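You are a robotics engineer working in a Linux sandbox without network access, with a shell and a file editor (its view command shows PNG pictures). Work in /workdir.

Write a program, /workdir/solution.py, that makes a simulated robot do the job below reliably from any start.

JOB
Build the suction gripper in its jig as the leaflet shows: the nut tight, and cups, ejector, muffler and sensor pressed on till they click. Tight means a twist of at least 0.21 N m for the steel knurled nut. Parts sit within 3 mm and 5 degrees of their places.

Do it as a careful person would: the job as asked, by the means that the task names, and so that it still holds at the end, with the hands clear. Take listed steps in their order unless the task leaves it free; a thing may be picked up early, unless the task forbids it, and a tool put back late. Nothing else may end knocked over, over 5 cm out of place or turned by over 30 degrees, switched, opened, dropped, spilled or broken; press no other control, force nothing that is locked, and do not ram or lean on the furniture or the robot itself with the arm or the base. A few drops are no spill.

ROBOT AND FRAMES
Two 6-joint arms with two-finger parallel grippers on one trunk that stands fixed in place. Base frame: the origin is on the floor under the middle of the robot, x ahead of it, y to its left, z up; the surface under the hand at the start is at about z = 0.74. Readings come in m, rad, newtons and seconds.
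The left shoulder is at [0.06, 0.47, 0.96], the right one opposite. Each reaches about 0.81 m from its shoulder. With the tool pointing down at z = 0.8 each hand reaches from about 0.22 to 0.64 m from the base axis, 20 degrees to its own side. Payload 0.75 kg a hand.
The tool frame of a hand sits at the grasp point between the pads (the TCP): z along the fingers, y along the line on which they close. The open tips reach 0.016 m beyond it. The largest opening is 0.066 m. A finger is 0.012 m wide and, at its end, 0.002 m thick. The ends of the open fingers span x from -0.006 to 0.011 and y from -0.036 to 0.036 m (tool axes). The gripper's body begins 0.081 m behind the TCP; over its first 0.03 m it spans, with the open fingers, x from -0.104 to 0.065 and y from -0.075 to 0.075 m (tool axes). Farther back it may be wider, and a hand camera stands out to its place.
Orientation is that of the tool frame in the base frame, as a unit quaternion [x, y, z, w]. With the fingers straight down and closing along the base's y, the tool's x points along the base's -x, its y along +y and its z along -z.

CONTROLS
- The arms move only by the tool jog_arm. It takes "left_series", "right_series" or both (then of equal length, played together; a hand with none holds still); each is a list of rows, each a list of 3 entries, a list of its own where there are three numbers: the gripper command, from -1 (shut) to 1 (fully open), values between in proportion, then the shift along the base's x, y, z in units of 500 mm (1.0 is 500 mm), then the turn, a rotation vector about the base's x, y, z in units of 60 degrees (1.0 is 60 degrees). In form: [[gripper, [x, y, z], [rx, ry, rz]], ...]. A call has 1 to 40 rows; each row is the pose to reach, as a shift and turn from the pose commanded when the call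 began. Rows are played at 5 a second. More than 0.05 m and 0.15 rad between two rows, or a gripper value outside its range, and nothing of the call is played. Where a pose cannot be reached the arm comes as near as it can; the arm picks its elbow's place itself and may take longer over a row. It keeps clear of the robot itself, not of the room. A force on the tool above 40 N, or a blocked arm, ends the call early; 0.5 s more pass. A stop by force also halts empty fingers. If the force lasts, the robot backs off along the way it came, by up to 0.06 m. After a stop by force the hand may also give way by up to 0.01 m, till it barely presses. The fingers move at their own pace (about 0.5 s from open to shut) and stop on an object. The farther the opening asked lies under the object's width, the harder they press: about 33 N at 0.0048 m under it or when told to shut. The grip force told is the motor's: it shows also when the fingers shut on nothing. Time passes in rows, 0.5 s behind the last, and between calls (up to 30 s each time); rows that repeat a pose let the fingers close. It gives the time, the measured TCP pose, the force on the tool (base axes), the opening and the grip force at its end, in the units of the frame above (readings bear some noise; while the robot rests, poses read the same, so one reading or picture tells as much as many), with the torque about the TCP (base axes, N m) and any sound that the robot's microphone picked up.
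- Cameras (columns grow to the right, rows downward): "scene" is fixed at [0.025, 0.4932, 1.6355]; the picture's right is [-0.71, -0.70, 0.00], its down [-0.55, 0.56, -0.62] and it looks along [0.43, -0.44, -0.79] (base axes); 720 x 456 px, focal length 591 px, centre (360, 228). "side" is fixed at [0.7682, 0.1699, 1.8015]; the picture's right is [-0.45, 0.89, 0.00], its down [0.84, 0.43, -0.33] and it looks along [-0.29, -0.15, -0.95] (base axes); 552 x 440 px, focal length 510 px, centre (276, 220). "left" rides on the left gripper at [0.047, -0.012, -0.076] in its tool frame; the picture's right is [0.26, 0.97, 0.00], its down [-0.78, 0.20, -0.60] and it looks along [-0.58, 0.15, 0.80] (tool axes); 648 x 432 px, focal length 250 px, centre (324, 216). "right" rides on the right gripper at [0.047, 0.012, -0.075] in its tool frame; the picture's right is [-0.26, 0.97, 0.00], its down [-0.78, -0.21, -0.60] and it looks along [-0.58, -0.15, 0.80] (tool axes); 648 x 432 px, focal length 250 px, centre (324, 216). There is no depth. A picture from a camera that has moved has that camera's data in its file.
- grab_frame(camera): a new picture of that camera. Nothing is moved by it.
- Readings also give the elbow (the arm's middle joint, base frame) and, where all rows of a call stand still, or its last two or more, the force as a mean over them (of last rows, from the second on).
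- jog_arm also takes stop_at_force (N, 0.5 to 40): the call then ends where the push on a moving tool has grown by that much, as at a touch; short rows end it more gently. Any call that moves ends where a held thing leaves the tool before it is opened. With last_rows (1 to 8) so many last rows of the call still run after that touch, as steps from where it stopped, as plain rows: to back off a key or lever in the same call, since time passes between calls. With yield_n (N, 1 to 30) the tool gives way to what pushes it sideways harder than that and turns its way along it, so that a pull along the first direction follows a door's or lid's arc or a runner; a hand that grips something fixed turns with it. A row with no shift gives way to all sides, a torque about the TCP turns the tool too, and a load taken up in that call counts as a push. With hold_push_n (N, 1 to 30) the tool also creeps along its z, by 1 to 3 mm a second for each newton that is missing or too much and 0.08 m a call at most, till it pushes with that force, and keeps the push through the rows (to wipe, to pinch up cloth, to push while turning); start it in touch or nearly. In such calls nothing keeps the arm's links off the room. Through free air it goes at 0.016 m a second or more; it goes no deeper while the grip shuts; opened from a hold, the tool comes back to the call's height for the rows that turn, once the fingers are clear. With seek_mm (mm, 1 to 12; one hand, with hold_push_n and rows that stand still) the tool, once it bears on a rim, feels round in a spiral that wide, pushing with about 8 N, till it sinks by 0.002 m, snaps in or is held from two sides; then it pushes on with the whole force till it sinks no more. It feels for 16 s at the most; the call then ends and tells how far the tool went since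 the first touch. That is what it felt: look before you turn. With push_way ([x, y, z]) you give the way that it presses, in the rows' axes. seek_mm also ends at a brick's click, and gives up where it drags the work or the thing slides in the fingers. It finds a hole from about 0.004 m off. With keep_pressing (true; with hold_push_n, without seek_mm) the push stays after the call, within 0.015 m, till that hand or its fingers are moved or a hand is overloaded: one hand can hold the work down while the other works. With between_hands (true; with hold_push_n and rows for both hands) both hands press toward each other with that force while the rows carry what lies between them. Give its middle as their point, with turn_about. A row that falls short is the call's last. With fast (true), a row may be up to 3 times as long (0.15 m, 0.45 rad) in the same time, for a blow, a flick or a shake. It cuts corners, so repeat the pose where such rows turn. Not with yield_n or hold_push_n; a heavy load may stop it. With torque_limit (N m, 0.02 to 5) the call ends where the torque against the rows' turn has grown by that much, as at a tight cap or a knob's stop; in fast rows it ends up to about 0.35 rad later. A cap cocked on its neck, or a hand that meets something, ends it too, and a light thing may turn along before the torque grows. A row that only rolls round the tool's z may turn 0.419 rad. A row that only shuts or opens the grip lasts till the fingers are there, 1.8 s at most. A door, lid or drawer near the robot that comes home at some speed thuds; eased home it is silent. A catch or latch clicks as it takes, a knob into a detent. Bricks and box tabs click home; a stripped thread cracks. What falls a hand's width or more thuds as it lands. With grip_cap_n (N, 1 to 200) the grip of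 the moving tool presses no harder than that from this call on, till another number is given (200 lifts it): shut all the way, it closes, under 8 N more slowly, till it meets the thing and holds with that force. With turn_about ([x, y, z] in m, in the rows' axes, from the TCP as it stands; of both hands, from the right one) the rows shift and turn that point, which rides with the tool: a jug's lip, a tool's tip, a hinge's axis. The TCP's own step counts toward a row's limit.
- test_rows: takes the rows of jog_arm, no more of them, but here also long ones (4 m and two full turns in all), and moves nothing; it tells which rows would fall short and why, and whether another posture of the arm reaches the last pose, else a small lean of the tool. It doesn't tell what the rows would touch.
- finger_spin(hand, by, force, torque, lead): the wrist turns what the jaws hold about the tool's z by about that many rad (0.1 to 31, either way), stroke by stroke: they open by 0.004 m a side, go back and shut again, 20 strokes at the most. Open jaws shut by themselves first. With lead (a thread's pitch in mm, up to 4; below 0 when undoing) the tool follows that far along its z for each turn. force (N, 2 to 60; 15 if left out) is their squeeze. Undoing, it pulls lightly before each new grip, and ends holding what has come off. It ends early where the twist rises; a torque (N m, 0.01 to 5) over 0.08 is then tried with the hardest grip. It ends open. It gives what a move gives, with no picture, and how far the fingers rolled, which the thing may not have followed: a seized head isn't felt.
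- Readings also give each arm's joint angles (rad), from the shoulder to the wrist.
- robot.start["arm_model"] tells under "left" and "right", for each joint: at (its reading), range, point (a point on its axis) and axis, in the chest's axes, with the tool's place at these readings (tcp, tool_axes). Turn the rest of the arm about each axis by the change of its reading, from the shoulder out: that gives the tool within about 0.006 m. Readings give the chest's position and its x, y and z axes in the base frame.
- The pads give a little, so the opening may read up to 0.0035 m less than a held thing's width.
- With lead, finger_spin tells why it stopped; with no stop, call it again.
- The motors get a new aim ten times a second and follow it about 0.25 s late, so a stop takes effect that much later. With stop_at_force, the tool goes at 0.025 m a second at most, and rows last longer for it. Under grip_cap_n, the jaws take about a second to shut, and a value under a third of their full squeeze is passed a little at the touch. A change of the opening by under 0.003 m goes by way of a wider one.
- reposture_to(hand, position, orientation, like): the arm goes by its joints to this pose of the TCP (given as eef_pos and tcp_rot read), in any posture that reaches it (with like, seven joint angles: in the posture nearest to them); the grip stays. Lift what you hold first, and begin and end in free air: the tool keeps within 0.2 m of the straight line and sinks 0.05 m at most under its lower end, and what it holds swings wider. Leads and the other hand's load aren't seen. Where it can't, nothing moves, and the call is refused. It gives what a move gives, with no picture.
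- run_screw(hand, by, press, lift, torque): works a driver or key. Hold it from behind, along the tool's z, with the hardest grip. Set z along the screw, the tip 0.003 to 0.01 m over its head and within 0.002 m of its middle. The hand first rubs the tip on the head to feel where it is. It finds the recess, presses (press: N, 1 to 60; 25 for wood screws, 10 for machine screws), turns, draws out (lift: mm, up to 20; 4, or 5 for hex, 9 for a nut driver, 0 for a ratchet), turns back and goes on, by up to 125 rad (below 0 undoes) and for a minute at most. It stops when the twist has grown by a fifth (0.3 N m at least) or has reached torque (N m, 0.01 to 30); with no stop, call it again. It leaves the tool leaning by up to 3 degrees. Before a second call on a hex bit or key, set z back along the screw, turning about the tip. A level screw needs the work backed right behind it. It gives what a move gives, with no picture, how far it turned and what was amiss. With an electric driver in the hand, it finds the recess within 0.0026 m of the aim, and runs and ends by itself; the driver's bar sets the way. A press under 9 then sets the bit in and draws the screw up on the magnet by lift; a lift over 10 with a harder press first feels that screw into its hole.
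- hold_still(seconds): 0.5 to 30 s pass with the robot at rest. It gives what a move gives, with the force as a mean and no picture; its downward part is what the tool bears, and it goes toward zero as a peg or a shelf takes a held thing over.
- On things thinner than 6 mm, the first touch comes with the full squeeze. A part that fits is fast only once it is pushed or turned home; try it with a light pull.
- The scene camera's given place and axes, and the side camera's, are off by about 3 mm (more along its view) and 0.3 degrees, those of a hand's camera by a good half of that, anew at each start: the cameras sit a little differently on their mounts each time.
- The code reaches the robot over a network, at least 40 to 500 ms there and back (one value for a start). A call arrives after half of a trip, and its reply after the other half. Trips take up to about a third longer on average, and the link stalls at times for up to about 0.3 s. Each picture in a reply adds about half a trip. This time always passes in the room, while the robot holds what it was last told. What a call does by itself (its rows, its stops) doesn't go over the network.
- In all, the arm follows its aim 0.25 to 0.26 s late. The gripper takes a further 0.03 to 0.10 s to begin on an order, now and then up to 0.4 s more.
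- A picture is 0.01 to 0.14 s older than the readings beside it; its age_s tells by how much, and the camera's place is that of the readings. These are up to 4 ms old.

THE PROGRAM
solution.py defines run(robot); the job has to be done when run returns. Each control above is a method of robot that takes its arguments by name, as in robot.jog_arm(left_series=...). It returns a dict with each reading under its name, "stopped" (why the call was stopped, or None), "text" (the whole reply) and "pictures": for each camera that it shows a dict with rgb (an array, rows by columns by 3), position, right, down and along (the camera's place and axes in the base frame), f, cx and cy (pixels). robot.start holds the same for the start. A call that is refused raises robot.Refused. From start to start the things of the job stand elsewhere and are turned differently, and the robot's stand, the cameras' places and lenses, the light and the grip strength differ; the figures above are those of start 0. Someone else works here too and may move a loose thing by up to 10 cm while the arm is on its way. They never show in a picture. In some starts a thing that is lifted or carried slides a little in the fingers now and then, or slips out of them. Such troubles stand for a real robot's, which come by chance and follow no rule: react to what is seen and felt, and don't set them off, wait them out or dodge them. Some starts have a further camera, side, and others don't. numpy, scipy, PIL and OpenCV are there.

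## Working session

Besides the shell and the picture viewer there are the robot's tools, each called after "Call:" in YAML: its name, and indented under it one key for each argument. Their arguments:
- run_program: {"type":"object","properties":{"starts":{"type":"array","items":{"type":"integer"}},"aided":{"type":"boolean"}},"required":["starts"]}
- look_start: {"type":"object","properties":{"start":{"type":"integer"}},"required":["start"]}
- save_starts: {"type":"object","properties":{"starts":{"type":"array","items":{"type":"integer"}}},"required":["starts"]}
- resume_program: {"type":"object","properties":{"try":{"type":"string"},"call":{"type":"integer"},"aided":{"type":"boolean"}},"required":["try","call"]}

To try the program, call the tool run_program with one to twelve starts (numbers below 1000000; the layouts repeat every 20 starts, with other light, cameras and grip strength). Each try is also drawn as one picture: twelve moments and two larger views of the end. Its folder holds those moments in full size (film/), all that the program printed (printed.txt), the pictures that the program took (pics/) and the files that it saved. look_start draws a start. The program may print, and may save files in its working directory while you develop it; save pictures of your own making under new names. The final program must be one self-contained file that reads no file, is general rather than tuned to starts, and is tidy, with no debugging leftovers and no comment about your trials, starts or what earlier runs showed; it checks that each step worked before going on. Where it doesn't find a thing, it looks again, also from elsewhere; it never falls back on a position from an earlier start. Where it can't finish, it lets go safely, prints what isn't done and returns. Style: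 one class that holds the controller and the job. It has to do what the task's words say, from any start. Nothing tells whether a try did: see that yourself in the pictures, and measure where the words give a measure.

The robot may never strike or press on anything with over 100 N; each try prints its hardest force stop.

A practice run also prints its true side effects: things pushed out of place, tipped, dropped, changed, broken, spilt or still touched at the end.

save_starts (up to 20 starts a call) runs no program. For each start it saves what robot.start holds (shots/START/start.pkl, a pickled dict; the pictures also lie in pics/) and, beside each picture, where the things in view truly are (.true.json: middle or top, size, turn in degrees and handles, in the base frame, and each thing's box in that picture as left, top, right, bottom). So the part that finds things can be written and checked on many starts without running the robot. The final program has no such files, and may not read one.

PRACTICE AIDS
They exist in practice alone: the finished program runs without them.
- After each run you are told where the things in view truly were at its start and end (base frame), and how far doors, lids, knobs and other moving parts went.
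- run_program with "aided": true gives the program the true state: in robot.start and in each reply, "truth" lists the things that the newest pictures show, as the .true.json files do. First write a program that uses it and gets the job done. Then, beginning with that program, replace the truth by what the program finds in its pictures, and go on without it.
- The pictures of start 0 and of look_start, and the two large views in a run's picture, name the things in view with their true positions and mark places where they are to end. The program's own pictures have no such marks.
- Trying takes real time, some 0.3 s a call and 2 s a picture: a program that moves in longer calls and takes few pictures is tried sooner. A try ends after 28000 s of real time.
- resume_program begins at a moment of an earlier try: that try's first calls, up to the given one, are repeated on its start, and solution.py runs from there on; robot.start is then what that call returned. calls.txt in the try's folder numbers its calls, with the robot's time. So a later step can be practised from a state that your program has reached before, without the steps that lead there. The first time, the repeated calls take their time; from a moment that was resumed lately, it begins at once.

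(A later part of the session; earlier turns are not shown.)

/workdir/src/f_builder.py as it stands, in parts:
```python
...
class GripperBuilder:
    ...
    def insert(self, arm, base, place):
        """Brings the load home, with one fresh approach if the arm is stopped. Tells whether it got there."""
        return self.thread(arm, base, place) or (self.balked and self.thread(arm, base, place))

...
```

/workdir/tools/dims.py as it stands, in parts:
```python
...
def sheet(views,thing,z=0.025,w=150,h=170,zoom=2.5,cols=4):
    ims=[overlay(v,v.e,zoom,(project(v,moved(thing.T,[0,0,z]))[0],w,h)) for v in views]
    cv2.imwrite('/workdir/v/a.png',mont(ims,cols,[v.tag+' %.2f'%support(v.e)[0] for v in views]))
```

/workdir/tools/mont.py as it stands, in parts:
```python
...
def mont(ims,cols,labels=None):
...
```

```bash
cd /workdir; sed -n 520,860p src/f_builder.py
```

```text
        if slid > (0.3 if thinner else max(stayed + 0.04, 0.33)):
            here = part.prior = there
            arm.held_at = arm.opening if slid > 0.45 else arm.held_at
        part.T, part.cov = here, held_spread(part.prior, 0.6, 1.2)

    def doubt_hand(self, arm):
        """Lets what was learned at the last look fade with the way gone since, and gives the hand its covariance."""
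        fade = np.ones(len(ERROR_SPREAD))
        if arm.last_look is not None:
            fade[PASSING] = np.exp(-np.linalg.norm(arm.q - arm.last_look) - 0.02)
        arm.errors, arm.last_look = arm.errors * fade, arm.q
        arm.doubt = arm.doubt * np.outer(fade, fade) + np.diag(ERROR_SPREAD ** 2 * (1 - fade ** 2))
        J = slopes_of(lambda errors: true_pose(arm, arm.q, errors), arm.errors)
        arm.hand.T, arm.hand.cov = true_pose(arm, arm.q), J @ arm.doubt @ J.T
        return J

    def evidence(self, view, thing, scene, wary=False):
        """From 0 to 1, how well a picture bears out the edges and the colours of a thing where it is thought to be.
        If wary, edges that the rest of the scene explains do not count."""
        bodies = self.family(thing)
        edges = visible_edges(view, bodies, scene)
        colours, thing.shown = resemblance(view, bodies, scene)
        if edges.weight.sum() < 3:
            return 0.0
        _, pixels, normals, _ = edge_pixels(view, edges)
        offset, strength = nearest_edges(view, edges, pixels, normals, np.full(len(pixels), 1.3))
        edges.match = strength ** 2 / (strength ** 2 + 0.035 ** 2) * np.exp(-0.5 * (offset / 0.9) ** 2)
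        if wary:
            edges.match[runs_along(view, edges, scene)] *= 0.2
        return support(edges)[0] * colours ** 0.5

    def overlook(self, arm, spot, turn=0.0, tilt=12 * DEG, distance=0.31):
        """Goes to where the camera has a spot in plain view; if that is near the shoulder, from right above."""
        self.park(self.other(arm))
        spot, cloud = np.r_[spot, TABLE][:3], self.obstacles()
        tilt = min(tilt, (np.hypot(*(spot - arm.shoulder)[:2]) - 0.3) / distance - 17 * DEG)
        axes = hand_pose(spot, self.heading_to(arm, spot) + turn, tilt)[:3, :3]
        for further in np.arange(0, 0.11, 0.02):
            eye = spot - (distance + further) * axes @ np.array([-0.29, 0, 0.957])
            goal = self.within_reach(arm, pose(eye - axes @ arm.camera.T[:3, 3], axes))
            if min(self.gaps(arm, goal, cloud, fingers(FULL_OPENING))) > 0.02:
                break
        arm.jaws = FULL_OPENING
        self.travel(arm, goal)

    def view_at(self, spot, *stance):
        """A picture of a spot, by the nearer hand, that keeps the pose from which it was taken."""
        arm = self.left if spot[1] > -0.02 else self.right
        self.overlook(arm, spot, *stance)
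        view = self.picture(arm)
        self.look(arm, view=view)
        view.hand = body(arm.hand.shape, arm.hand.T, arm.hand.cov)
        view.camera = body([], arm.camera.T, parent=view.hand)
        return view

    def view_of(self, spot):
        if spot not in self.views:
            self.views[spot] = self.view_at(spot)
        return self.views[spot]

    def match(self, view, thing, area, level=None, count=3):
        """Poses for a thing in a picture with their merits, the best first: upright at a level, or lying in any way
        on whatever is there."""
        bodies, period = self.family(thing), LOOKS_ALIKE.get(thing.name, FULL_TURN)
        known, results, before = self.apart_from(thing), [], view.hand.T
        hidden = covered(view, known, 0.045 if level is None else np.inf) | covered(view, [view.hand])
        floor = relief(known) if level is None else lambda points: np.full(points.shape[:-1], level)
        rests = [np.eye(3)] + (FALLEN[thing.name] if level is None else [])
        poses = [T for _, T in likely_poses(view, bodies, rests, period, area, hidden, floor, count)[:8]]
        if thing.seat is not None and all(low < at < high for at, (low, high) in zip(thing.seat[:2, 3], area)):
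            poses.append(thing.seat)
        for T in poses:
            thing.T, thing.cov = T, resting_spread(T, period, 5, 5)
            align(view, bodies, [thing] + [view.hand] * (self.jig is None), known + [view.hand])
            merit = self.evidence(view, thing, known + [view.hand], wary=True)
            results.append((merit * min(1, thing.shown + 0.3), thing.T))
            view.hand.T = before
        return sorted(results, key=lambda result: -result[0])

    def find(self, thing, near, level=TABLE):
        """Searches the bench for an upright thing, from a point outward, till it is plainly seen."""
        best = (0.0, None)
        for spot in lookouts_from(near):
            best = max([best, *self.match(self.view_of(spot), thing, BENCH, level)], key=lambda result: result[0])
            if best[0] > 0.55:
                break
        if best[0] < 0.4:
            raise RuntimeError(f"the {thing.name} was not found")
        self.leave(thing, best[1], 5)

    def fit_to_views(self, views, part, T, sink_mm, lean_deg):
        """Fits a part to two pictures, from its pose in the first, which leaves its distance open. Gives its merit,
        how much outline it explains, and its pose."""
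        known, hand = self.apart_from(part), views[1].hand
        before, sight = hand.T, unit(moved(inverse(T), placed(views[0].camera)[:3, 3]))
        part.T, part.cov = T, resting_spread(T, part.period, 1.5, 3, 0.3, lean_deg)
        part.cov[:3, :3] += np.outer(sight, sight) * (sink_mm * MM) ** 2
        align(views[1], [part], [part], known + [hand])
        for doubts in ((2, 1.5, 1), (1, 0.7, 0.7)):
            sightings = [(view, visible_edges(view, [part], known + [view.hand])) for view in views]
            refine(sightings, [part, hand], [T, before], doubts)
        merits, shown = np.array([(self.evidence(view, part, known + [view.hand], wary=True), part.shown)
                                  for view in views]).T
        hand.T = before
        explained = sum(np.prod(support(edges)) for _, edges in sightings if len(edges.points))
        return merits @ shown / max(shown.sum(), 1), explained, part.T

    def identify(self, views, part, point):
        """How a part lies near a point, from two close pictures: its merit and its pose. It may lean on something."""
        fits, area = [(0, 0.0, None)], [(middle - 0.025, middle + 0.025) for middle in point[:2]]
        floor = relief(self.apart_from(part))
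        for pair in (views, views[::-1]):
            for _, T in self.match(pair[0], part, area, count=2)[:4]:
                for favour, sink_mm, lean_deg in ((1, 0.3, 0.3), (0.93, 8, 10)):
                    merit, explained, fitted = self.fit_to_views(pair, part, T, sink_mm, lean_deg)
                    if could_rest(part, fitted, floor):
                        fits.append((favour * merit * explained ** 0.4, merit, fitted))
        return max(fits, key=lambda fit: fit[0])[1:]

    def search(self, part, expected):
        """Searches the bench for a part that may have fallen, and looks closely at what resembles it most; first where
        it is expected, if anywhere. A place counts for less each time that it has led to nothing."""
        def letdown(point):
            return 0.06 * sum(np.linalg.norm(point - other) < 0.02 for other in part.found_at)

        sure, best, followed = 0.48 if VIVID[part.shape[0].stuff] else 0.55, (0.4, None), []
        leads = [(1.0, middle_of(part, part.T))] * expected
        for spot in [None] * expected + lookouts_from((part.T[0, 3] - 0.04, part.T[1, 3])) + [None] * 3:
            if spot:
                leads += [(merit, middle_of(part, T)) for merit, T in self.match(self.view_of(spot), part, BENCH)]
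            leads = [(merit, point) for merit, point in leads
                     if merit > 0.28 and all(np.linalg.norm(point - other) > 0.02 for other in followed)]
            if leads:
                followed.append(max(leads, key=lambda lead: lead[0] - letdown(lead[1]))[1])
                views = [self.view_at(followed[-1], turn * DEG, 20 * DEG, 0.21) for turn in (-30, 30)]
                merit, T = self.identify(views, part, followed[-1])
                best = max(best, (merit - letdown(followed[-1]), T), key=lambda result: result[0])
            if best[0] > max(0.45, sure - 0.03 * (len(followed) - 1 + 2 * expected)):
                break
        if best[1] is None:
            raise RuntimeError(f"the {part.name} was not found")
        part.found_at.append(middle_of(part, best[1]))
        return best[1]

    def find_again(self, part, expected=False):
        """Searches for a part whose pose is not known: first for what it stood in, then for the part itself."""
        self.views, stand = {}, part.parent
        if stand is not None and not rides_on(stand, self.jig):
            self.find(stand, tuple(placed(stand)[:2, 3]))
            if self.shows(self.view_of(tuple(placed(part)[:2, 3])), part):
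                return
        part.period = LOOKS_ALIKE.get(part.name, FULL_TURN)
        self.leave(part, self.ways_to_lay(part, placed(part)[:3, :3], [middle_of(part, placed(part))], FULL_TURN)[0], 5)
        self.things = self.apart_from(part)
        try:
            T = self.search(part, expected)
        finally:
            self.things.append(part)
        if part.period == 0 and abs(T[2, 2]) < 0.9:
            T = T @ upright((0, 0, 0), np.arctan2(-T[2, 1], -T[2, 0]))
        self.leave(part, T, 4)

    def shows(self, view, part):
        """Whether a picture shows a part where it should be."""
        known = self.apart_from(part) + [view.hand]
        copy = body(part.shape, placed(part), resting_spread(placed(part), part.period, 4, 3))
        align(view, [copy], [copy], known)
        return self.evidence(view, copy, known) > 0.4

    def leave(self, thing, T, doubt_mm):
        """Notes that a thing rests loose at a pose."""
        loose = (1, 2) if lean_of(T) > 3 * DEG else ()
        self.attach(thing, None, T, resting_spread(T, LOOKS_ALIKE.get(thing.name, 1), doubt_mm, doubt_mm, *loose))

    def attach(self, thing, parent, T, cov):
        thing.parent, thing.T, thing.prior, thing.cov = parent, T, T, cov

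    def add(self, name, parent=None, at=(0, 0, 0)):
        thing = body(SHAPES[name], np.eye(4), name=name)
        thing.period, thing.seat, thing.found_at = LOOKS_ALIKE.get(name, FULL_TURN), None, []
        self.attach(thing, parent, pose(np.array(at) * MM), spread([0.6, 0.6, 0.15], 0.2))
        self.things.append(thing)
        return thing

    def survey(self):
        for arm in self.arms:
            self.calibrate_camera(arm)
        self.view_of(LOOKOUTS[0])
        jig = self.add("jig")
        self.find(jig, LOOKOUTS[0])
        self.jig, self.views = jig, {}
        jig.T = upright(np.r_[jig.T[:2, 3], TABLE], yaw_of(jig.T))
        for arm in self.arms:
            for turn, tilt, distance in ((0, 12, 0.3), (-35, 25, 0.22), (35, 25, 0.22)):
                self.overlook(arm, jig.T[:3, 3], turn * DEG, tilt * DEG, distance)
                self.look(arm)
        for name, near, level in (("frame", 3, 0.014), ("flange", 2, 0), ("holder", 4, 0), ("ejector", 2, 0),
                                  ("sensor", 4, 0), ("nut", 2, 0), ("tray", 1, 0)):
            self.view_of(LOOKOUTS[near])
            thing = self.add(name)
            if name == "holder":
                self.add("muffler", thing, (0, 0, 2))
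            if name == "tray":
                for kind, x in (("stem", 60), ("sleeve", 0), ("cup", -60)):
                    for y in TRAY_COLUMNS:
                        self.add(kind, thing, (x, y, 8))
            self.find(thing, LOOKOUTS[near], TABLE + level)
            if name == "frame":
                self.leave(self.add("stand"), shifted(thing.T, -level * UP), 2)
        self.views = {}

    def named(self, name):
        return [thing for thing in self.things if thing.name == name]

    # ------------------------------------------------------------ handling

    def look_at(self, arm, part):
        """Looks at a resting part, together with what it stands in."""
        chain = [part.parent, part] if part.parent not in (None, self.jig) else [part]
        return self.look(arm, *chain)

    def grip(self, part, plan):
        """Takes hold of a part. Tells whether the hand has it."""
        arm, grasp = plan.arm, plan.grasp
        self.park(self.other(arm))
        self.turn_over(part, inverse(placed(part)) @ plan.start)

        def hand():
            return placed(part) @ grasp.hand

        arm.jaws = FULL_OPENING
        self.travel(arm, backed_off(hand(), 0.075))
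        if not self.look_at(arm, part):
            return False
        arm.jaws = min(FULL_OPENING, grasp.width + 0.014)
        self.glide(arm, backed_off(hand(), 0.022))
        if not self.look_at(arm, part):
            return False
        self.settle(arm, backed_off(hand(), 0.022), [GRIP_POINT], 2 * MM, 3 * MM)
        self.glide(arm, shifted(hand(), 0.5 * MM * UP), 0.005)
        self.look_at(arm, part)
        self.settle(arm, hand(), [GRIP_POINT], 1.2 * MM, 1.2 * MM)
        self.set_jaws(arm, 0)
        if abs(arm.opening - grasp.width + 0.001) > 0.004:
            self.set_jaws(arm, grasp.width + 0.014)
            self.glide(arm, backed_off(arm.hand.T, 0.05))
            return False
        loose = (1, 2) if lean_of(placed(part)) > 3 * DEG else ()
        part.cov = resting_spread(placed(part), part.period == FULL_TURN, 1.2, 3, *loose)
        self.look_at(arm, part)
        held = inverse(arm.hand.T) @ placed(part)
        self.attach(part, arm.hand, held, held_spread(held, 0.6, 1.2))
        arm.load, arm.grasp, arm.held_at, part.found_at = part, grasp, arm.opening, []
        return True

    def let_go(self, arm, parent, T, cov):
        part, arm.load = arm.load, None
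        self.relax(arm)
        self.set_jaws(arm, arm.grasp.width + 0.012)
        self.attach(part, parent, T, cov)
        self.glide(arm, backed_off(arm.hand.T, 0.05), 0.012)

    def set_down(self, arm, goal):
        """Stands or lays the load on the table."""
        part = arm.load
        self.travel(arm, backed_off(goal @ inverse(part.T), 0.03))
        self.look(arm, part)
        self.glide(arm, shifted(goal, 5 * MM * UP) @ inverse(part.T), 0.01)
        for depth in np.array([1.5, 3.5, 5.5]) * MM:
            self.bear(arm, self.sinking(arm, self.height_of(part, goal) + depth), 0)
            if self.height_of(part, goal) > 0.6 * MM - depth:
                break
        T = pose([*placed(part)[:2, 3], goal[2, 3]], rot_z(yaw_of(placed(part) @ inverse(goal))) @ goal[:3, :3])
        self.let_go(arm, None, T, resting_spread(T, part.period == FULL_TURN, 2, 2))
        self.look(arm, part)
        self.leave(part, part.T, 4)

    def sinking(self, arm, drop, aside=0.0):
        """The step of the joints that takes the hand down."""
        return joints_for(arm, shifted(arm.hand.T, aside - drop * UP), arm.q[3]) - arm.q

    def bear(self, arm, step, force, sway=False):
        """Takes a step of the joints and then bears straight down with the load. A mere order to go deeper would
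        push it outward. A swaying force helps it down a chamfer on which friction holds it."""
        count = int(np.linalg.norm(twist_between(arm_pose(arm.q), arm_pose(arm.q + step))[:3]) / (2.5 * MM)) + 2
        aims = self.aims_along(arm, list(np.linspace(arm.q, arm.q + step, count)))
        pushes = [-force * share * UP for share in (0, 0.5, 1, 1)]
        if sway:
            axes = rot_z(self.heading_to(arm, arm.hand.T[:3, 3]))
            pushes += [axes @ [0.3 * np.cos(angle) - 0.25, 0.15 * np.sin(angle), -1] * force
                       for angle in np.arange(4, 15) * np.pi / 4]
            pushes += [-force * UP] * 2
        return self.jog(arm, [*aims, *(aims[-1] + np.array(pushes) @ self.give(arm, arm.q + step))])

    def height_of(self, part, seat):
        """How far the highest of a part's holes still is above its seat."""
        holes = HANDLING[part.name].holes
        return (moved(placed(part), holes) - moved(seat, holes))[:, 2].max()

    def work_down(self, arm, seat, stalls):
        """Works the load down its guides till it is home or stuck; once in them, with the grip kept over the seat."""
        part = arm.load
        how = HANDLING[part.name]
        while stalls < 3 and not (self.clicked or self.balked):
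            left = self.height_of(part, seat)
            if left < (how.slack if stalls else 1.5 * MM):
                return
            drop = 1 * MM if stalls else min(left, 12 * MM)
            aside = (moved(seat @ inverse(part.T), GRIP_POINT) - moved(arm.hand.T, GRIP_POINT)) * [1, 1, 0]
            leaning = np.linalg.norm(aside) > 2 * MM and left < how.entries[0] - 3 * MM
            self.bear(arm, self.sinking(arm, drop, aside * leaning), how.force * (1 + 0.25 * stalls),
                      sway=stalls > 0 and not leaning)
            stalls = stalls + 1 if self.height_of(part, seat) > left - 1.5 * MM else 0

    def land(self, arm, guides, seat, entry, attempt):
        """Sets the load on a rim at some height above seat(). A touch swings the leaning hand outward, and friction
        locks it against going back, so it lands a little short; each further attempt lands a little elsewhere."""
        part = arm.load
        how = HANDLING[part.name]
        outward = unit((seat()[:3, 3] - arm.shoulder) * [1, 1, 0])
        spiral = 0.6 * attempt ** 0.5 * np.array([1.3 * np.cos(2.4 * attempt), 0.8 * np.sin(2.4 * attempt)])
        aside = ((spiral[0] - 1.2) * outward + spiral[1] * np.cross(UP, outward)) * MM
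        twist = upright((0, 0, 0), (0, 4, -4, 0)[attempt % 4] * DEG * (part.name == "flange"))

        def over(height):
            return shifted(seat(), (entry + height) * UP + aside) @ twist @ inverse(part.T)

        self.glide(arm, over(5 * MM), 0.005)
        self.look(arm, *guides, part)
        holes = moved(part.T, how.holes)
        self.settle(arm, over(5 * MM), holes, 1.3 * MM, 3.5 * MM)
        if not self.balked:
            self.bear(arm, self.short_step(arm, over(-3 * MM), holes, 2 * MM), 0.6 * how.force)
        short = (seat()[:3, 3] - placed(part)[:3, 3]) @ outward
        if not self.balked and self.height_of(part, seat()) > entry - 1 * MM and short > 0.5 * MM:
            self.bear(arm, self.sinking(arm, 5 * MM), 0.3 * how.force)

    def thread(self, arm, base, place):
        """Threads the load into its guides and brings it home at a place on a base. Tells whether it got there; if
        not, as after a stop, it is lifted out again."""
        part, guides = arm.load, [] if base is self.jig else [base]
```

```bash
cd /workdir; sed -n 860,1144p src/f_builder.py
```

```text
        part, guides = arm.load, [] if base is self.jig else [base]
        how = HANDLING[part.name]

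        def seat():
            return placed(base) @ place

        entry = how.entries[0]
        self.travel(arm, backed_off(shifted(seat(), entry * UP) @ inverse(part.T), 0.04))
        self.look(arm, *guides, part)
        self.clicked = self.balked = False
        height = self.height_of(part, seat())
        for attempt in range(4 if part.name == "flange" else 8):
            if self.balked or not self.can_reach(arm, shifted(seat(), entry * UP) @ inverse(part.T)):
                break
            self.land(arm, guides, seat, entry, attempt)
            self.work_down(arm, seat(), int(self.height_of(part, seat()) > entry - 1.2 * MM))
            self.look(arm, *guides, part)
            height = self.height_of(part, seat())
            if part.name not in CLICKING:
                if height < how.slack and lean_of(placed(part)) < 6 * DEG:
                    return True
            elif self.clicked or (height < entry - 3 * MM and self.press(arm, 17)):
                return True
            entry = how.entries[how.entries > height - 4 * MM].min(initial=how.entries[0])
        self.glide(arm, shifted(arm.hand.T, (how.entries[0] + 0.01 - height) * UP), 0.005)
        return False

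    def insert(self, arm, base, place):
        """Brings the load home, with one fresh approach if the arm is stopped. Tells whether it got there."""
        return self.thread(arm, base, place) or (self.balked and self.thread(arm, base, place))

    def press(self, arm, hardest):
        """Pushes the load straight down, harder and harder. Tells whether it clicked."""
        for force in range(5, hardest + 1, 3):
            if self.clicked or not self.bear(arm, self.sinking(arm, 1 * MM), force):
                break
        return self.clicked

    def read_boss(self, arm):
        """Holds the flange up to the other hand's camera to see how its boss, hidden from above, is turned."""
        flange, viewer = arm.load, self.other(arm)
        spot = np.array([0.47, 0.08 * arm.shoulder[1], TABLE + 0.16])
        heading = self.heading_to(viewer, spot)
        axes = hand_pose(spot, heading, 34 * DEG)[:3, :3]
        eye = spot - 0.2 * np.array([np.cos(heading), np.sin(heading), 0.12])
        yaws, merits = np.arange(0, 90, 2) * DEG, 0
        for turn in np.array([0, 20, 40]) * DEG * -np.sign(arm.shoulder[1]):
            self.travel(arm, upright(spot, self.heading_to(arm, spot) + turn) @ inverse(flange.T))
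            if turn == 0:
                self.travel(viewer, pose(eye - axes @ viewer.camera.T[:3, 3], axes))
            merits += boss_merits(self.picture(viewer), flange, [arm.hand, viewer.hand], yaws)
        self.park(viewer)
        merits = merits + 0.6 * (np.roll(merits, 1) + np.roll(merits, -1))
        self.turn_over(flange, upright((0, 0, 0), yaws[merits.argmax()]))
        flange.period = np.pi / 2

    def turn_over(self, part, twin):
        """Gives a part other axes of its own, without changing where it is."""
        turn = np.kron(np.eye(2), twin[:3, :3])
        part.T, part.prior, part.cov = part.T @ twin, part.prior @ twin, turn.T @ part.cov @ turn

    def best_seat(self, arm, seats):
        """The seat that the hand can best bring its load to as it holds it now."""
        grasp = SimpleNamespace(hand=inverse(arm.load.T), jaws=arm.grasp.jaws)
        return self.easiest(arm, seats, grasp, self.obstacles(arm.load))

    def put_aside(self, arm):
        """Stands the load on a free spot of the table; failing that, lays it there as it hangs from the hand."""
        part, spots = arm.load, self.free_spots(arm.load)
        goal = self.best_seat(arm, self.ways_to_lay(part, np.eye(3), spots, 15 * DEG))[1]
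        if goal is None:
            axes = (hand_pose(spots[0], self.heading_to(arm, spots[0]), 20 * DEG) @ part.T)[:3, :3]
            goal = self.ways_to_lay(part, axes, spots, FULL_TURN)[0]
        self.set_down(arm, goal)

    def shove(self, part):
        """Pushes a part that no hand can grip out of its corner."""
        arm, start, end = self.plan_shove(part)
        if arm is None:
            raise LookupError(f"no hand can get at the {part.name}")
        self.park(self.other(arm))
        self.travel(arm, backed_off(start, 0.05))
        self.look_at(arm, part)
        self.set_jaws(arm, 0)
        self.glide(arm, start, 0.008)
        self.settle(arm, start, [GRIP_POINT], 2 * MM, 1.5 * MM)
        self.glide(arm, end, 0.004)
        self.glide(arm, backed_off(arm.hand.T, 0.05), 0.012)
        part.found_at = []

    def fetch(self, part):
        """Takes a part up. Gives the hand and the seat turned to suit it, or else makes a move toward that."""
        plan = self.route(part, twins(part.seat, part.period))
        if not np.isfinite(plan.cost):
            self.shove(part)
            self.find_again(part)
            return None, None
        arm, fallen = plan.arm, not stands(placed(part))
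        if not self.grip(part, plan):
            raise LookupError(f"the {part.name} was not where it should be")
        self.glide(arm, shifted(arm.hand.T, 0.025 * UP), 0.008)
        if fallen:
            self.set_down(arm, plan.goal)
            self.find_again(part, expected=True)
            return None, None
        if part.name == "flange":
            self.read_boss(arm)
        cost, seat = self.best_seat(arm, twins(part.seat, part.period))
        if cost < (HANDOVER_COST + 6 if part.name == "flange" or not plan.final else np.inf):
            return arm, seat
        if plan.final or part.name == "flange":
            self.put_aside(arm)
        else:
            self.set_down(arm, plan.goal)
        return None, None

    def release(self, arm, base, place):
        """Lets go of the load on its seat. Tells whether it is home: it has clicked, or a picture shows it there."""
        part = arm.load
        lean = 8 if part.name == "stem" else 2.5
        self.let_go(arm, base, place, spread([1, 1, 2.5], [lean, lean, 2 if part.period else 0.1]))
        for turn in (0, 30, -30):
            if turn:
                self.overlook(arm, placed(part)[:3, 3], turn * DEG, 25 * DEG, 0.22)
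            seen = self.look(arm, part)
            off = twist_between(place, part.T)
            caught = part.name in CLICKING and not self.open_catches()
            if caught or (seen and np.linalg.norm(off[:3]) < 3 * MM and lean_of(part.T) < 5 * DEG):
                off = off * [0.5, 0.5, 0, 0, 0, 0.5] * (part.name == "frame")
                self.attach(part, base, place @ twist_pose(off), spread([0.5, 0.5, 0.1], [0.1, 0.1, 0.4]))
                return True
        return False

    def fit(self, part, base, at):
        """Puts a part on its seat, which lies at a place in the axes of another thing. A part that gets lost on the way
        is searched for."""
        part.seat = placed(base) @ pose(np.array(at) * MM)
        for _ in range(16):
            try:
                arm, seat = self.fetch(part)
                if arm is None:
                    continue
                place = inverse(placed(base)) @ seat
                if not self.insert(arm, base, place):
                    self.put_aside(arm)
                    self.find_again(part, expected=True)
                elif not self.release(arm, base, place):
                    self.find_again(part, expected=True)
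                else:
                    return self.tighten(part) if part.name == "nut" else None
            except LookupError as trouble:
                print(f"Looking again: {trouble}.")
                self.find_again(part)
        raise RuntimeError(f"the {part.name} would not go on")

    # ------------------------------------------------------------ the catches

    def pressed_on(self):
        return [thing for thing in self.things if thing.name in CLICKING and rides_on(thing, self.jig)]

    def open_catches(self):
        return max(0, len(self.pressed_on()) - self.catches)

    def press_again(self, part):
        """Takes hold of a part that lies on its seat and bears down on it. Tells whether it clicked."""
        home, seat = (part.parent, part.prior, part.cov), placed(part.parent) @ part.prior
        self.attach(part, None, seat, resting_spread(seat, part.period == FULL_TURN, 1, 1, 1.5, 1))
        plan, self.clicked = self.plan(part, seat, twins(seat, part.period)), False
        with contextlib.suppress(LookupError):
            if np.isfinite(plan.cost) and self.grip(part, plan):
                self.press(plan.arm, 8)
                self.let_go(plan.arm, *home)
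        self.attach(part, *home)
        return self.clicked

    def secure(self, last):
        """Presses parts on again till every catch holds, beginning where the hand last worked."""
        if not self.open_catches():
            return
        print(f"Pressing again: a catch is open after fitting the {last.name}.")
        suspects = sorted(self.pressed_on(), key=lambda part: np.linalg.norm((placed(part) - placed(last))[:2, 3]))
        if last.parent in suspects:
            suspects[:2] = last.parent, last
        for part in suspects * 2:
            for _ in range(3):
                if not (self.open_catches() and self.press_again(part)):
                    break
        if self.open_catches():
            raise RuntimeError("a part has sprung off its catch and will not click again")

    # ------------------------------------------------------------ the nut

    def on_nut(self, arm, nut, turn):
        """The hand's pose on the nut, at a turn from the middle of its stroke."""
        point = moved(self.jig.T, [0, 0, nut.T[2, 3] + 10.5 * MM])
        return hand_pose(point, self.heading_to(arm, point) + turn, NUT_TILT)

    def swing(self, arm, nut, start, end, stepwise=False):
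        """Swings the leaning hand round the nut's axis. Step by step, it gives the twists that it reads on the way."""
        path = [arm.q]
        for turn in np.linspace(start, end, int(abs(end - start) / (3 * DEG if stepwise else 0.11)) + 2)[1:]:
            path.append(joints_for(arm, self.on_nut(arm, nut, turn), path[-1][3]))
        aims = self.aims_along(arm, path)
        calls, twists = [[aim] for aim in aims[2:]] if stepwise else [aims + aims[-1:]], []
        for rows in calls:
            twists.append(self.reply[f"{arm.side}_moment"][2] if arm.sure and self.jog(arm, rows) else np.nan)
        return np.array(twists)

    def turn_nut(self, arm, nut, reach, stepwise=False):
        """One stroke on the nut, from a turn to its opposite, with the hardest grip."""
        width = HANDLING["nut"].width
        nut.prior = pose(nut.T[2, 3] * UP)
        self.look(arm, nut)
        self.settle(arm, self.on_nut(arm, nut, reach), [GRIP_POINT], 2 * MM, 2 * MM)
        self.set_jaws(arm, 0)
        held = abs(arm.opening - width) < 4 * MM
        twists = self.swing(arm, nut, reach, -reach, stepwise) if held else None
        self.set_jaws(arm, width + 0.012)
        if not held:
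            raise LookupError("the nut is not on its stud")
        return twists

    def nut_twist(self, arm, nut):
        """The twist that the nut withstands: what the arm reads on it beyond what it reads swinging free."""
        reach = 18 * DEG
        self.swing(arm, nut, -STROKE, reach)
        free = self.swing(arm, nut, reach, -reach, stepwise=True)
        self.swing(arm, nut, -reach, reach)
        twists = np.convolve(self.turn_nut(arm, nut, reach, stepwise=True) - free, np.ones(3) / 3, "valid")
        return twists[np.isfinite(twists)].max(initial=0)

    def tighten(self, nut):
        """Runs the nut down onto the frame and tightens it. No hand reaches it upright, so it leans and swings."""
        arm, rest, twists = self.left, nut.cov, []
        self.park(self.right)
        nut.cov, arm.jaws = spread([0.4, 0.4, 2], [1, 1, 0.1]), HANDLING["nut"].width + 0.012
        for stroke in range(45):
            if stroke == 0 or not arm.sure:
                self.travel(arm, backed_off(self.on_nut(arm, nut, STROKE), 0.04))
                self.look(arm, nut)
                self.glide(arm, self.on_nut(arm, nut, STROKE), 0.006)
            self.turn_nut(arm, nut, STROKE)
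            if nut.T[2, 3] - NUT_HOME > (0.5 * MM if stroke < 25 else 2 * MM):
                self.swing(arm, nut, -STROKE, STROKE)
                continue
            twists.append(self.nut_twist(arm, nut))
            if twists[-1] > 1.4 * TIGHT or sum(twist > 1.1 * TIGHT for twist in twists) > 2:
                self.twist = max(twists)
                self.glide(arm, backed_off(arm.hand.T, 0.05), 0.012)
                return self.attach(nut, self.jig, pose(NUT_HOME * UP), rest)
            self.swing(arm, nut, -18 * DEG, STROKE)
        self.glide(arm, backed_off(arm.hand.T, 0.05), 0.012)
        raise RuntimeError("the nut did not come tight")

    # ------------------------------------------------------------ the whole job

    def do_step(self, name, base, at):
        part = next(part for part in self.named(name) if not rides_on(part, self.jig))
        self.fit(part, self.named(base)[0], at)
        self.secure(part)

    def stand_back(self):
        """Puts down whatever is held and takes both hands out of the way."""
        for arm in sorted(self.arms, key=lambda arm: arm.parked):
            with contextlib.suppress(LookupError, self.robot.Refused):
                if arm.load:
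                    self.put_aside(arm)
            with contextlib.suppress(LookupError, self.robot.Refused):
                self.park(arm)

    def build(self):
        steps = list(LEAFLET)
        try:
            self.survey()
            while steps:
                self.do_step(*steps[0])
                steps.pop(0)
            print(f"Built: the nut withstood {self.twist:.2f} N m and {self.catches} catches hold.")
        except (RuntimeError, self.robot.Refused) as trouble:
            print(f"Stopped: {trouble}. Not done: {', '.join(step[0] for step in steps)}.")
        self.stand_back()


def run(robot):
    GripperBuilder(robot).build()
```

```bash
cd /workdir; for s in 224 228 230; do echo == $s; cat runs/043_start$s/printed.txt; ls runs/043_start$s; ls runs/043_start$s/pics | wc -l; ls runs/043_start$s/film; done; head -30 runs/043_start228/calls.txt; cat tools/mont.py
```

```text
== 224
Looking again: the ejector was not where it should be.
Pressing again: a catch is open after fitting the cup.
Stopped: a part has sprung off its catch and will not click again. Not done: cup, cup.
calls.txt
film
film.png
pics
printed.txt
solution.py
586
00_0s.png
01_70s.png
02_178s.png
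03_256s.png
04_397s.png
05_608s.png
06_934s.png
07_1213s.png
08_1494s.png
09_1746s.png
10_2155s.png
11_2592s.png
== 228
Looking again: the flange was not where it should be.
Stopped: the frame was not found. Not done: frame, nut, ejector, sensor, muffler, sleeve, sleeve, sleeve, sleeve, cup, cup, cup, cup.
calls.txt
film
film.png
pics
printed.txt
solution.py
252
00_0s.png
01_29s.png
02_71s.png
03_168s.png
04_294s.png
05_375s.png
06_468s.png
07_581s.png
08_719s.png
09_935s.png
10_1175s.png
11_1379s.png
== 230
Looking again: the frame slipped out of the fingers.
Stopped: the nut would not go on. Not done: nut, ejector, sensor, muffler, sleeve, sleeve, sleeve, sleeve, cup, cup, cup, cup.
calls.txt
film
film.png
pics
printed.txt
solution.py
584
00_0s.png
01_63s.png
02_166s.png
03_234s.png
04_340s.png
05_530s.png
06_735s.png
07_1132s.png
08_1322s.png
09_1544s.png
10_1904s.png
11_2138s.png
1 0.8 s reposture_to
2 5.7 s jog_arm
3 7.2 s jog_arm
4 7.3 s grab_frame
5 8.9 s jog_arm
6 9.1 s grab_frame
7 10.1 s reposture_to
8 15.1 s jog_arm
9 16.6 s jog_arm
10 16.7 s grab_frame
11 18.3 s jog_arm
12 18.4 s grab_frame
13 22.0 s jog_arm
14 28.9 s jog_arm
15 29.1 s grab_frame
16 51.1 s jog_arm
17 51.3 s grab_frame
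18 55.3 s jog_arm
19 55.4 s grab_frame
20 60.8 s jog_arm
21 61.0 s grab_frame
22 66.3 s jog_arm
23 71.4 s jog_arm
24 71.5 s grab_frame
25 75.5 s jog_arm
26 75.7 s grab_frame
27 80.7 s jog_arm
28 80.8 s grab_frame
29 84.6 s jog_arm
30 84.7 s grab_frame
import sys,pickle,numpy as np,cv2
def mont(ims,cols,labels=None):
    h=max(i.shape[0] for i in ims); w=max(i.shape[1] for i in ims)
    rows=(len(ims)+cols-1)//cols
    out=np.zeros((rows*h,cols*w,3),np.uint8)
    for k,i in enumerate(ims):
        i=np.ascontiguousarray(i).copy()
        if labels: cv2.putText(i,str(labels[k]),(4,16),0,0.55,(0,255,255),2)
        out[k//cols*h:k//cols*h+i.shape[0],k%cols*w:k%cols*w+i.shape[1]]=i
    return out
```

View /workdir/runs/043_start228/film.png

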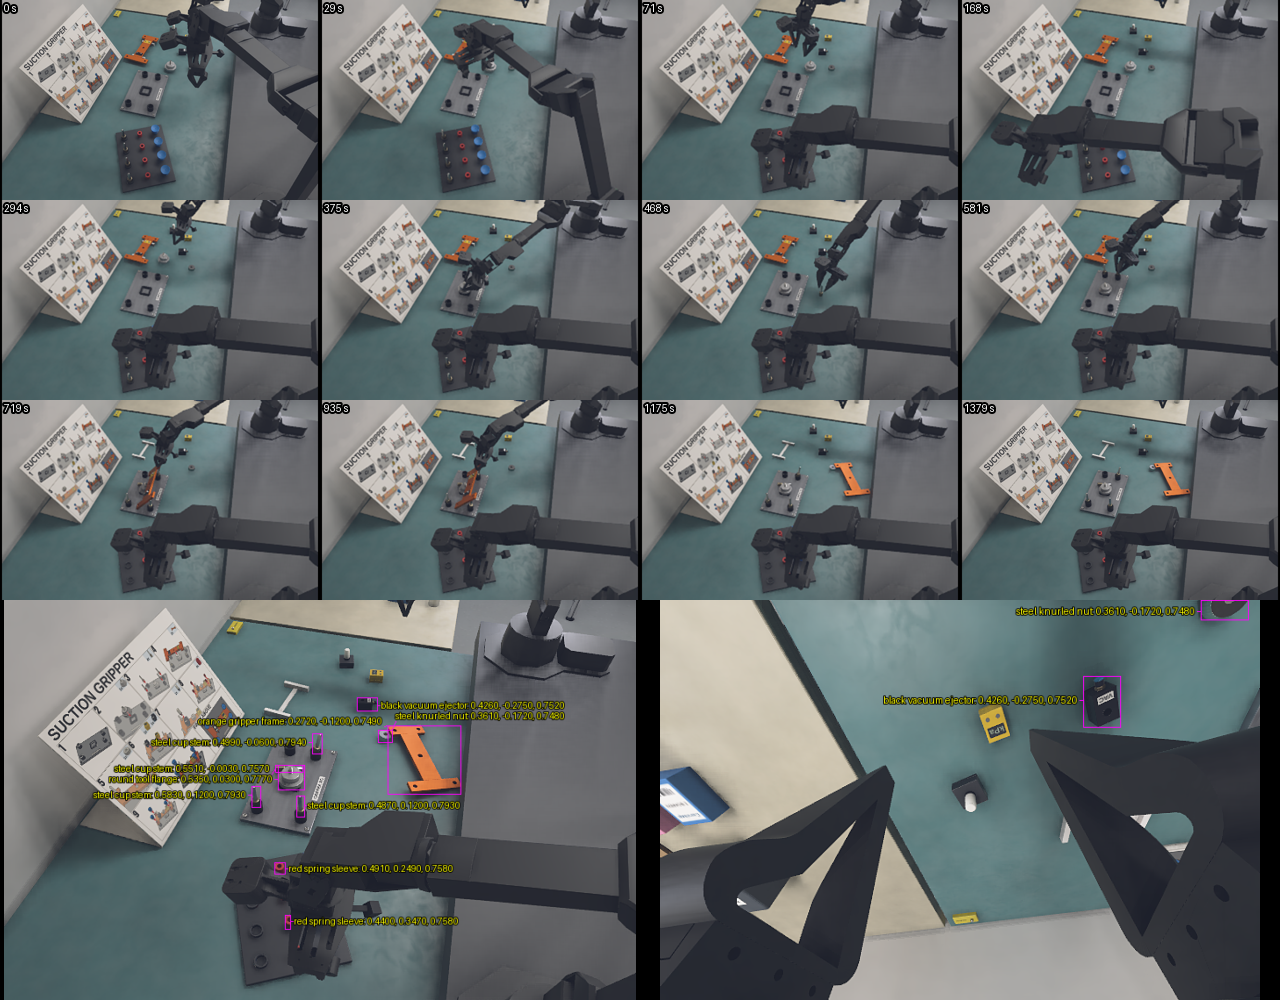

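```bash
cd /workdir; cat > tools/sheet.py <<'EOF'
import sys,glob,os,cv2,numpy as np
sys.path.insert(0,'tools')
from mont import mont
run,a,b=sys.argv[1],int(sys.argv[2]),int(sys.argv[3])
step=int(sys.argv[4]) if len(sys.argv)>4 else 1
sc=float(sys.argv[5]) if len(sys.argv)>5 else 0.5
cols=int(sys.argv[6]) if len(sys.argv)>6 else 5
fs=sorted(glob.glob(f'runs/{run}/pics/*.png'))
fs=[f for f in fs if a<=int(os.path.basename(f).split('_')[0])<=b and ('left' in f or 'right' in f)][::step]
ims=[cv2.resize(cv2.rotate(cv2.imread(f),cv2.ROTATE_180),None,fx=sc,fy=sc,interpolation=cv2.INTER_AREA) for f in fs]
cv2.imwrite('v/sheet.jpg',mont(ims,cols,[os.path.basename(f)[:-4] for f in fs]),[1,88])
print(len(fs))
EOF
ls runs/043_start228/pics/*.png | wc -l; ls runs/043_start228/pics/ | grep png | tail -5;  python3 tools/sheet.py 043_start228 60 130 2; grep -n grab_frame runs/043_start228/calls.txt | awk '{print NR": call "$1" "$2}' | tail -70 | paste - - - - -
```

```text
126
438_left.png
440_left.png
443_right.png
446_left.png
448_left.png
11
53: call 146:146 516.4	54: call 148:148 518.9	55: call 153:153 531.0	56: call 159:159 542.3	57: call 163:163 555.8
58: call 165:165 558.9	59: call 167:167 562.4	60: call 170:170 566.5	61: call 174:174 574.1	62: call 176:176 578.3
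63: call 180:180 586.6	64: call 184:184 593.1	65: call 188:188 603.8	66: call 190:190 607.1	67: call 192:192 610.9
68: call 195:195 615.3	69: call 199:199 624.8	70: call 201:201 629.2	71: call 204:204 634.9	72: call 208:208 640.9
73: call 212:212 649.8	74: call 214:214 653.1	75: call 216:216 656.5	76: call 218:218 659.0	77: call 222:222 668.2
78: call 224:224 672.5	79: call 227:227 678.8	80: call 231:231 685.3	81: call 235:235 696.2	82: call 237:237 699.5
83: call 239:239 703.0	84: call 241:241 705.2	85: call 245:245 714.5	86: call 247:247 719.1	87: call 256:256 743.7
88: call 258:258 746.9	89: call 272:272 786.3	90: call 274:274 789.7	91: call 290:290 839.1	92: call 292:292 842.6
93: call 302:302 876.0	94: call 304:304 879.3	95: call 314:314 910.6	96: call 316:316 914.1	97: call 323:323 935.5
98: call 325:325 939.0	99: call 336:336 973.5	100: call 338:338 976.9	101: call 344:344 995.8	102: call 349:349 1008.3
103: call 357:357 1024.3	104: call 359:359 1027.8	105: call 361:361 1033.2	106: call 363:363 1047.7	107: call 366:366 1080.0
108: call 369:369 1105.2	109: call 371:371 1130.6	110: call 373:373 1135.5	111: call 375:375 1151.1	112: call 378:378 1179.1
113: call 380:380 1198.7	114: call 383:383 1226.4	115: call 386:386 1245.0	116: call 389:389 1276.1	117: call 391:391 1292.1
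118: call 394:394 1308.0	119: call 396:396 1324.5	120: call 399:399 1343.1	121: call 402:402 1356.0	122: call 404:404 1369.3
```

View /workdir/v/sheet.jpg

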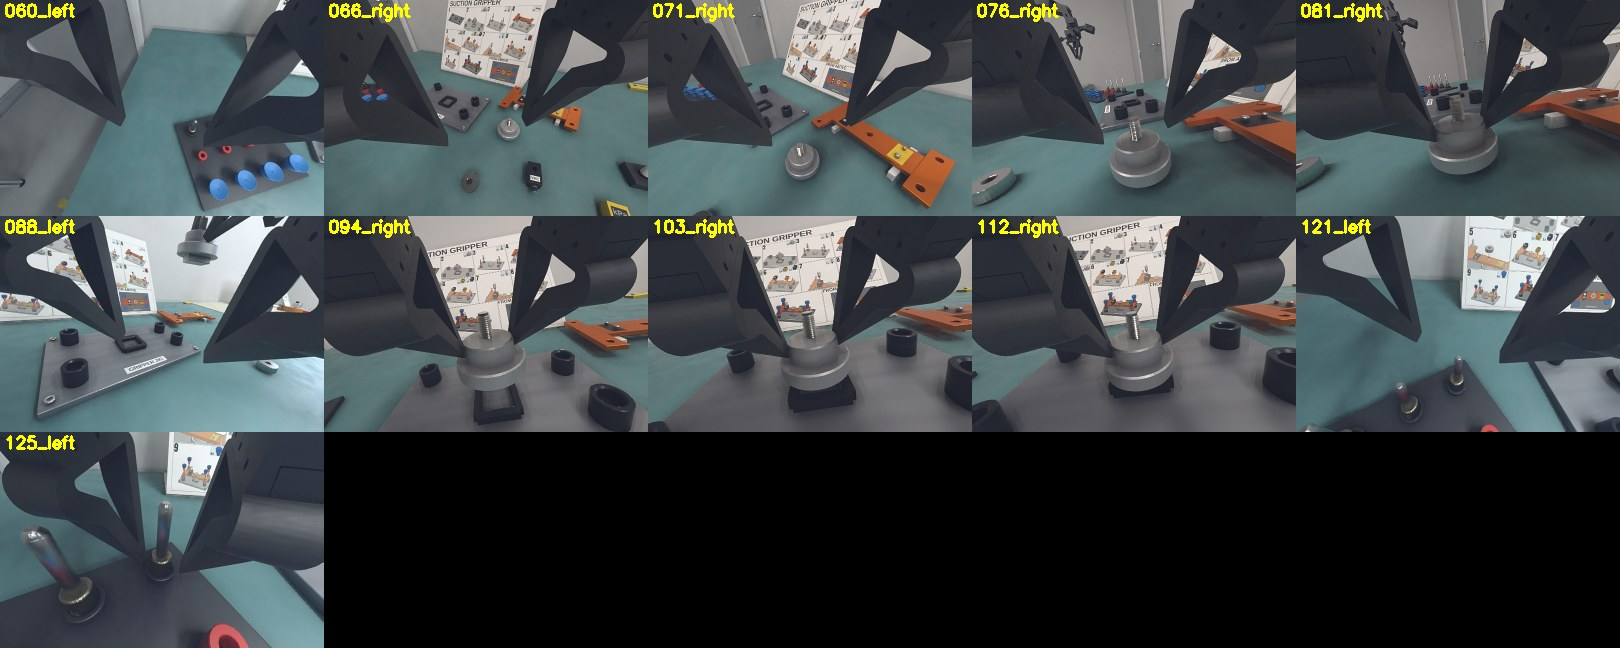

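```bash
cd /workdir; python3 tools/sheet.py 043_start228 268 392 1 0.6 4; cp v/sheet.jpg v/s228.jpg
```

```text
21
```

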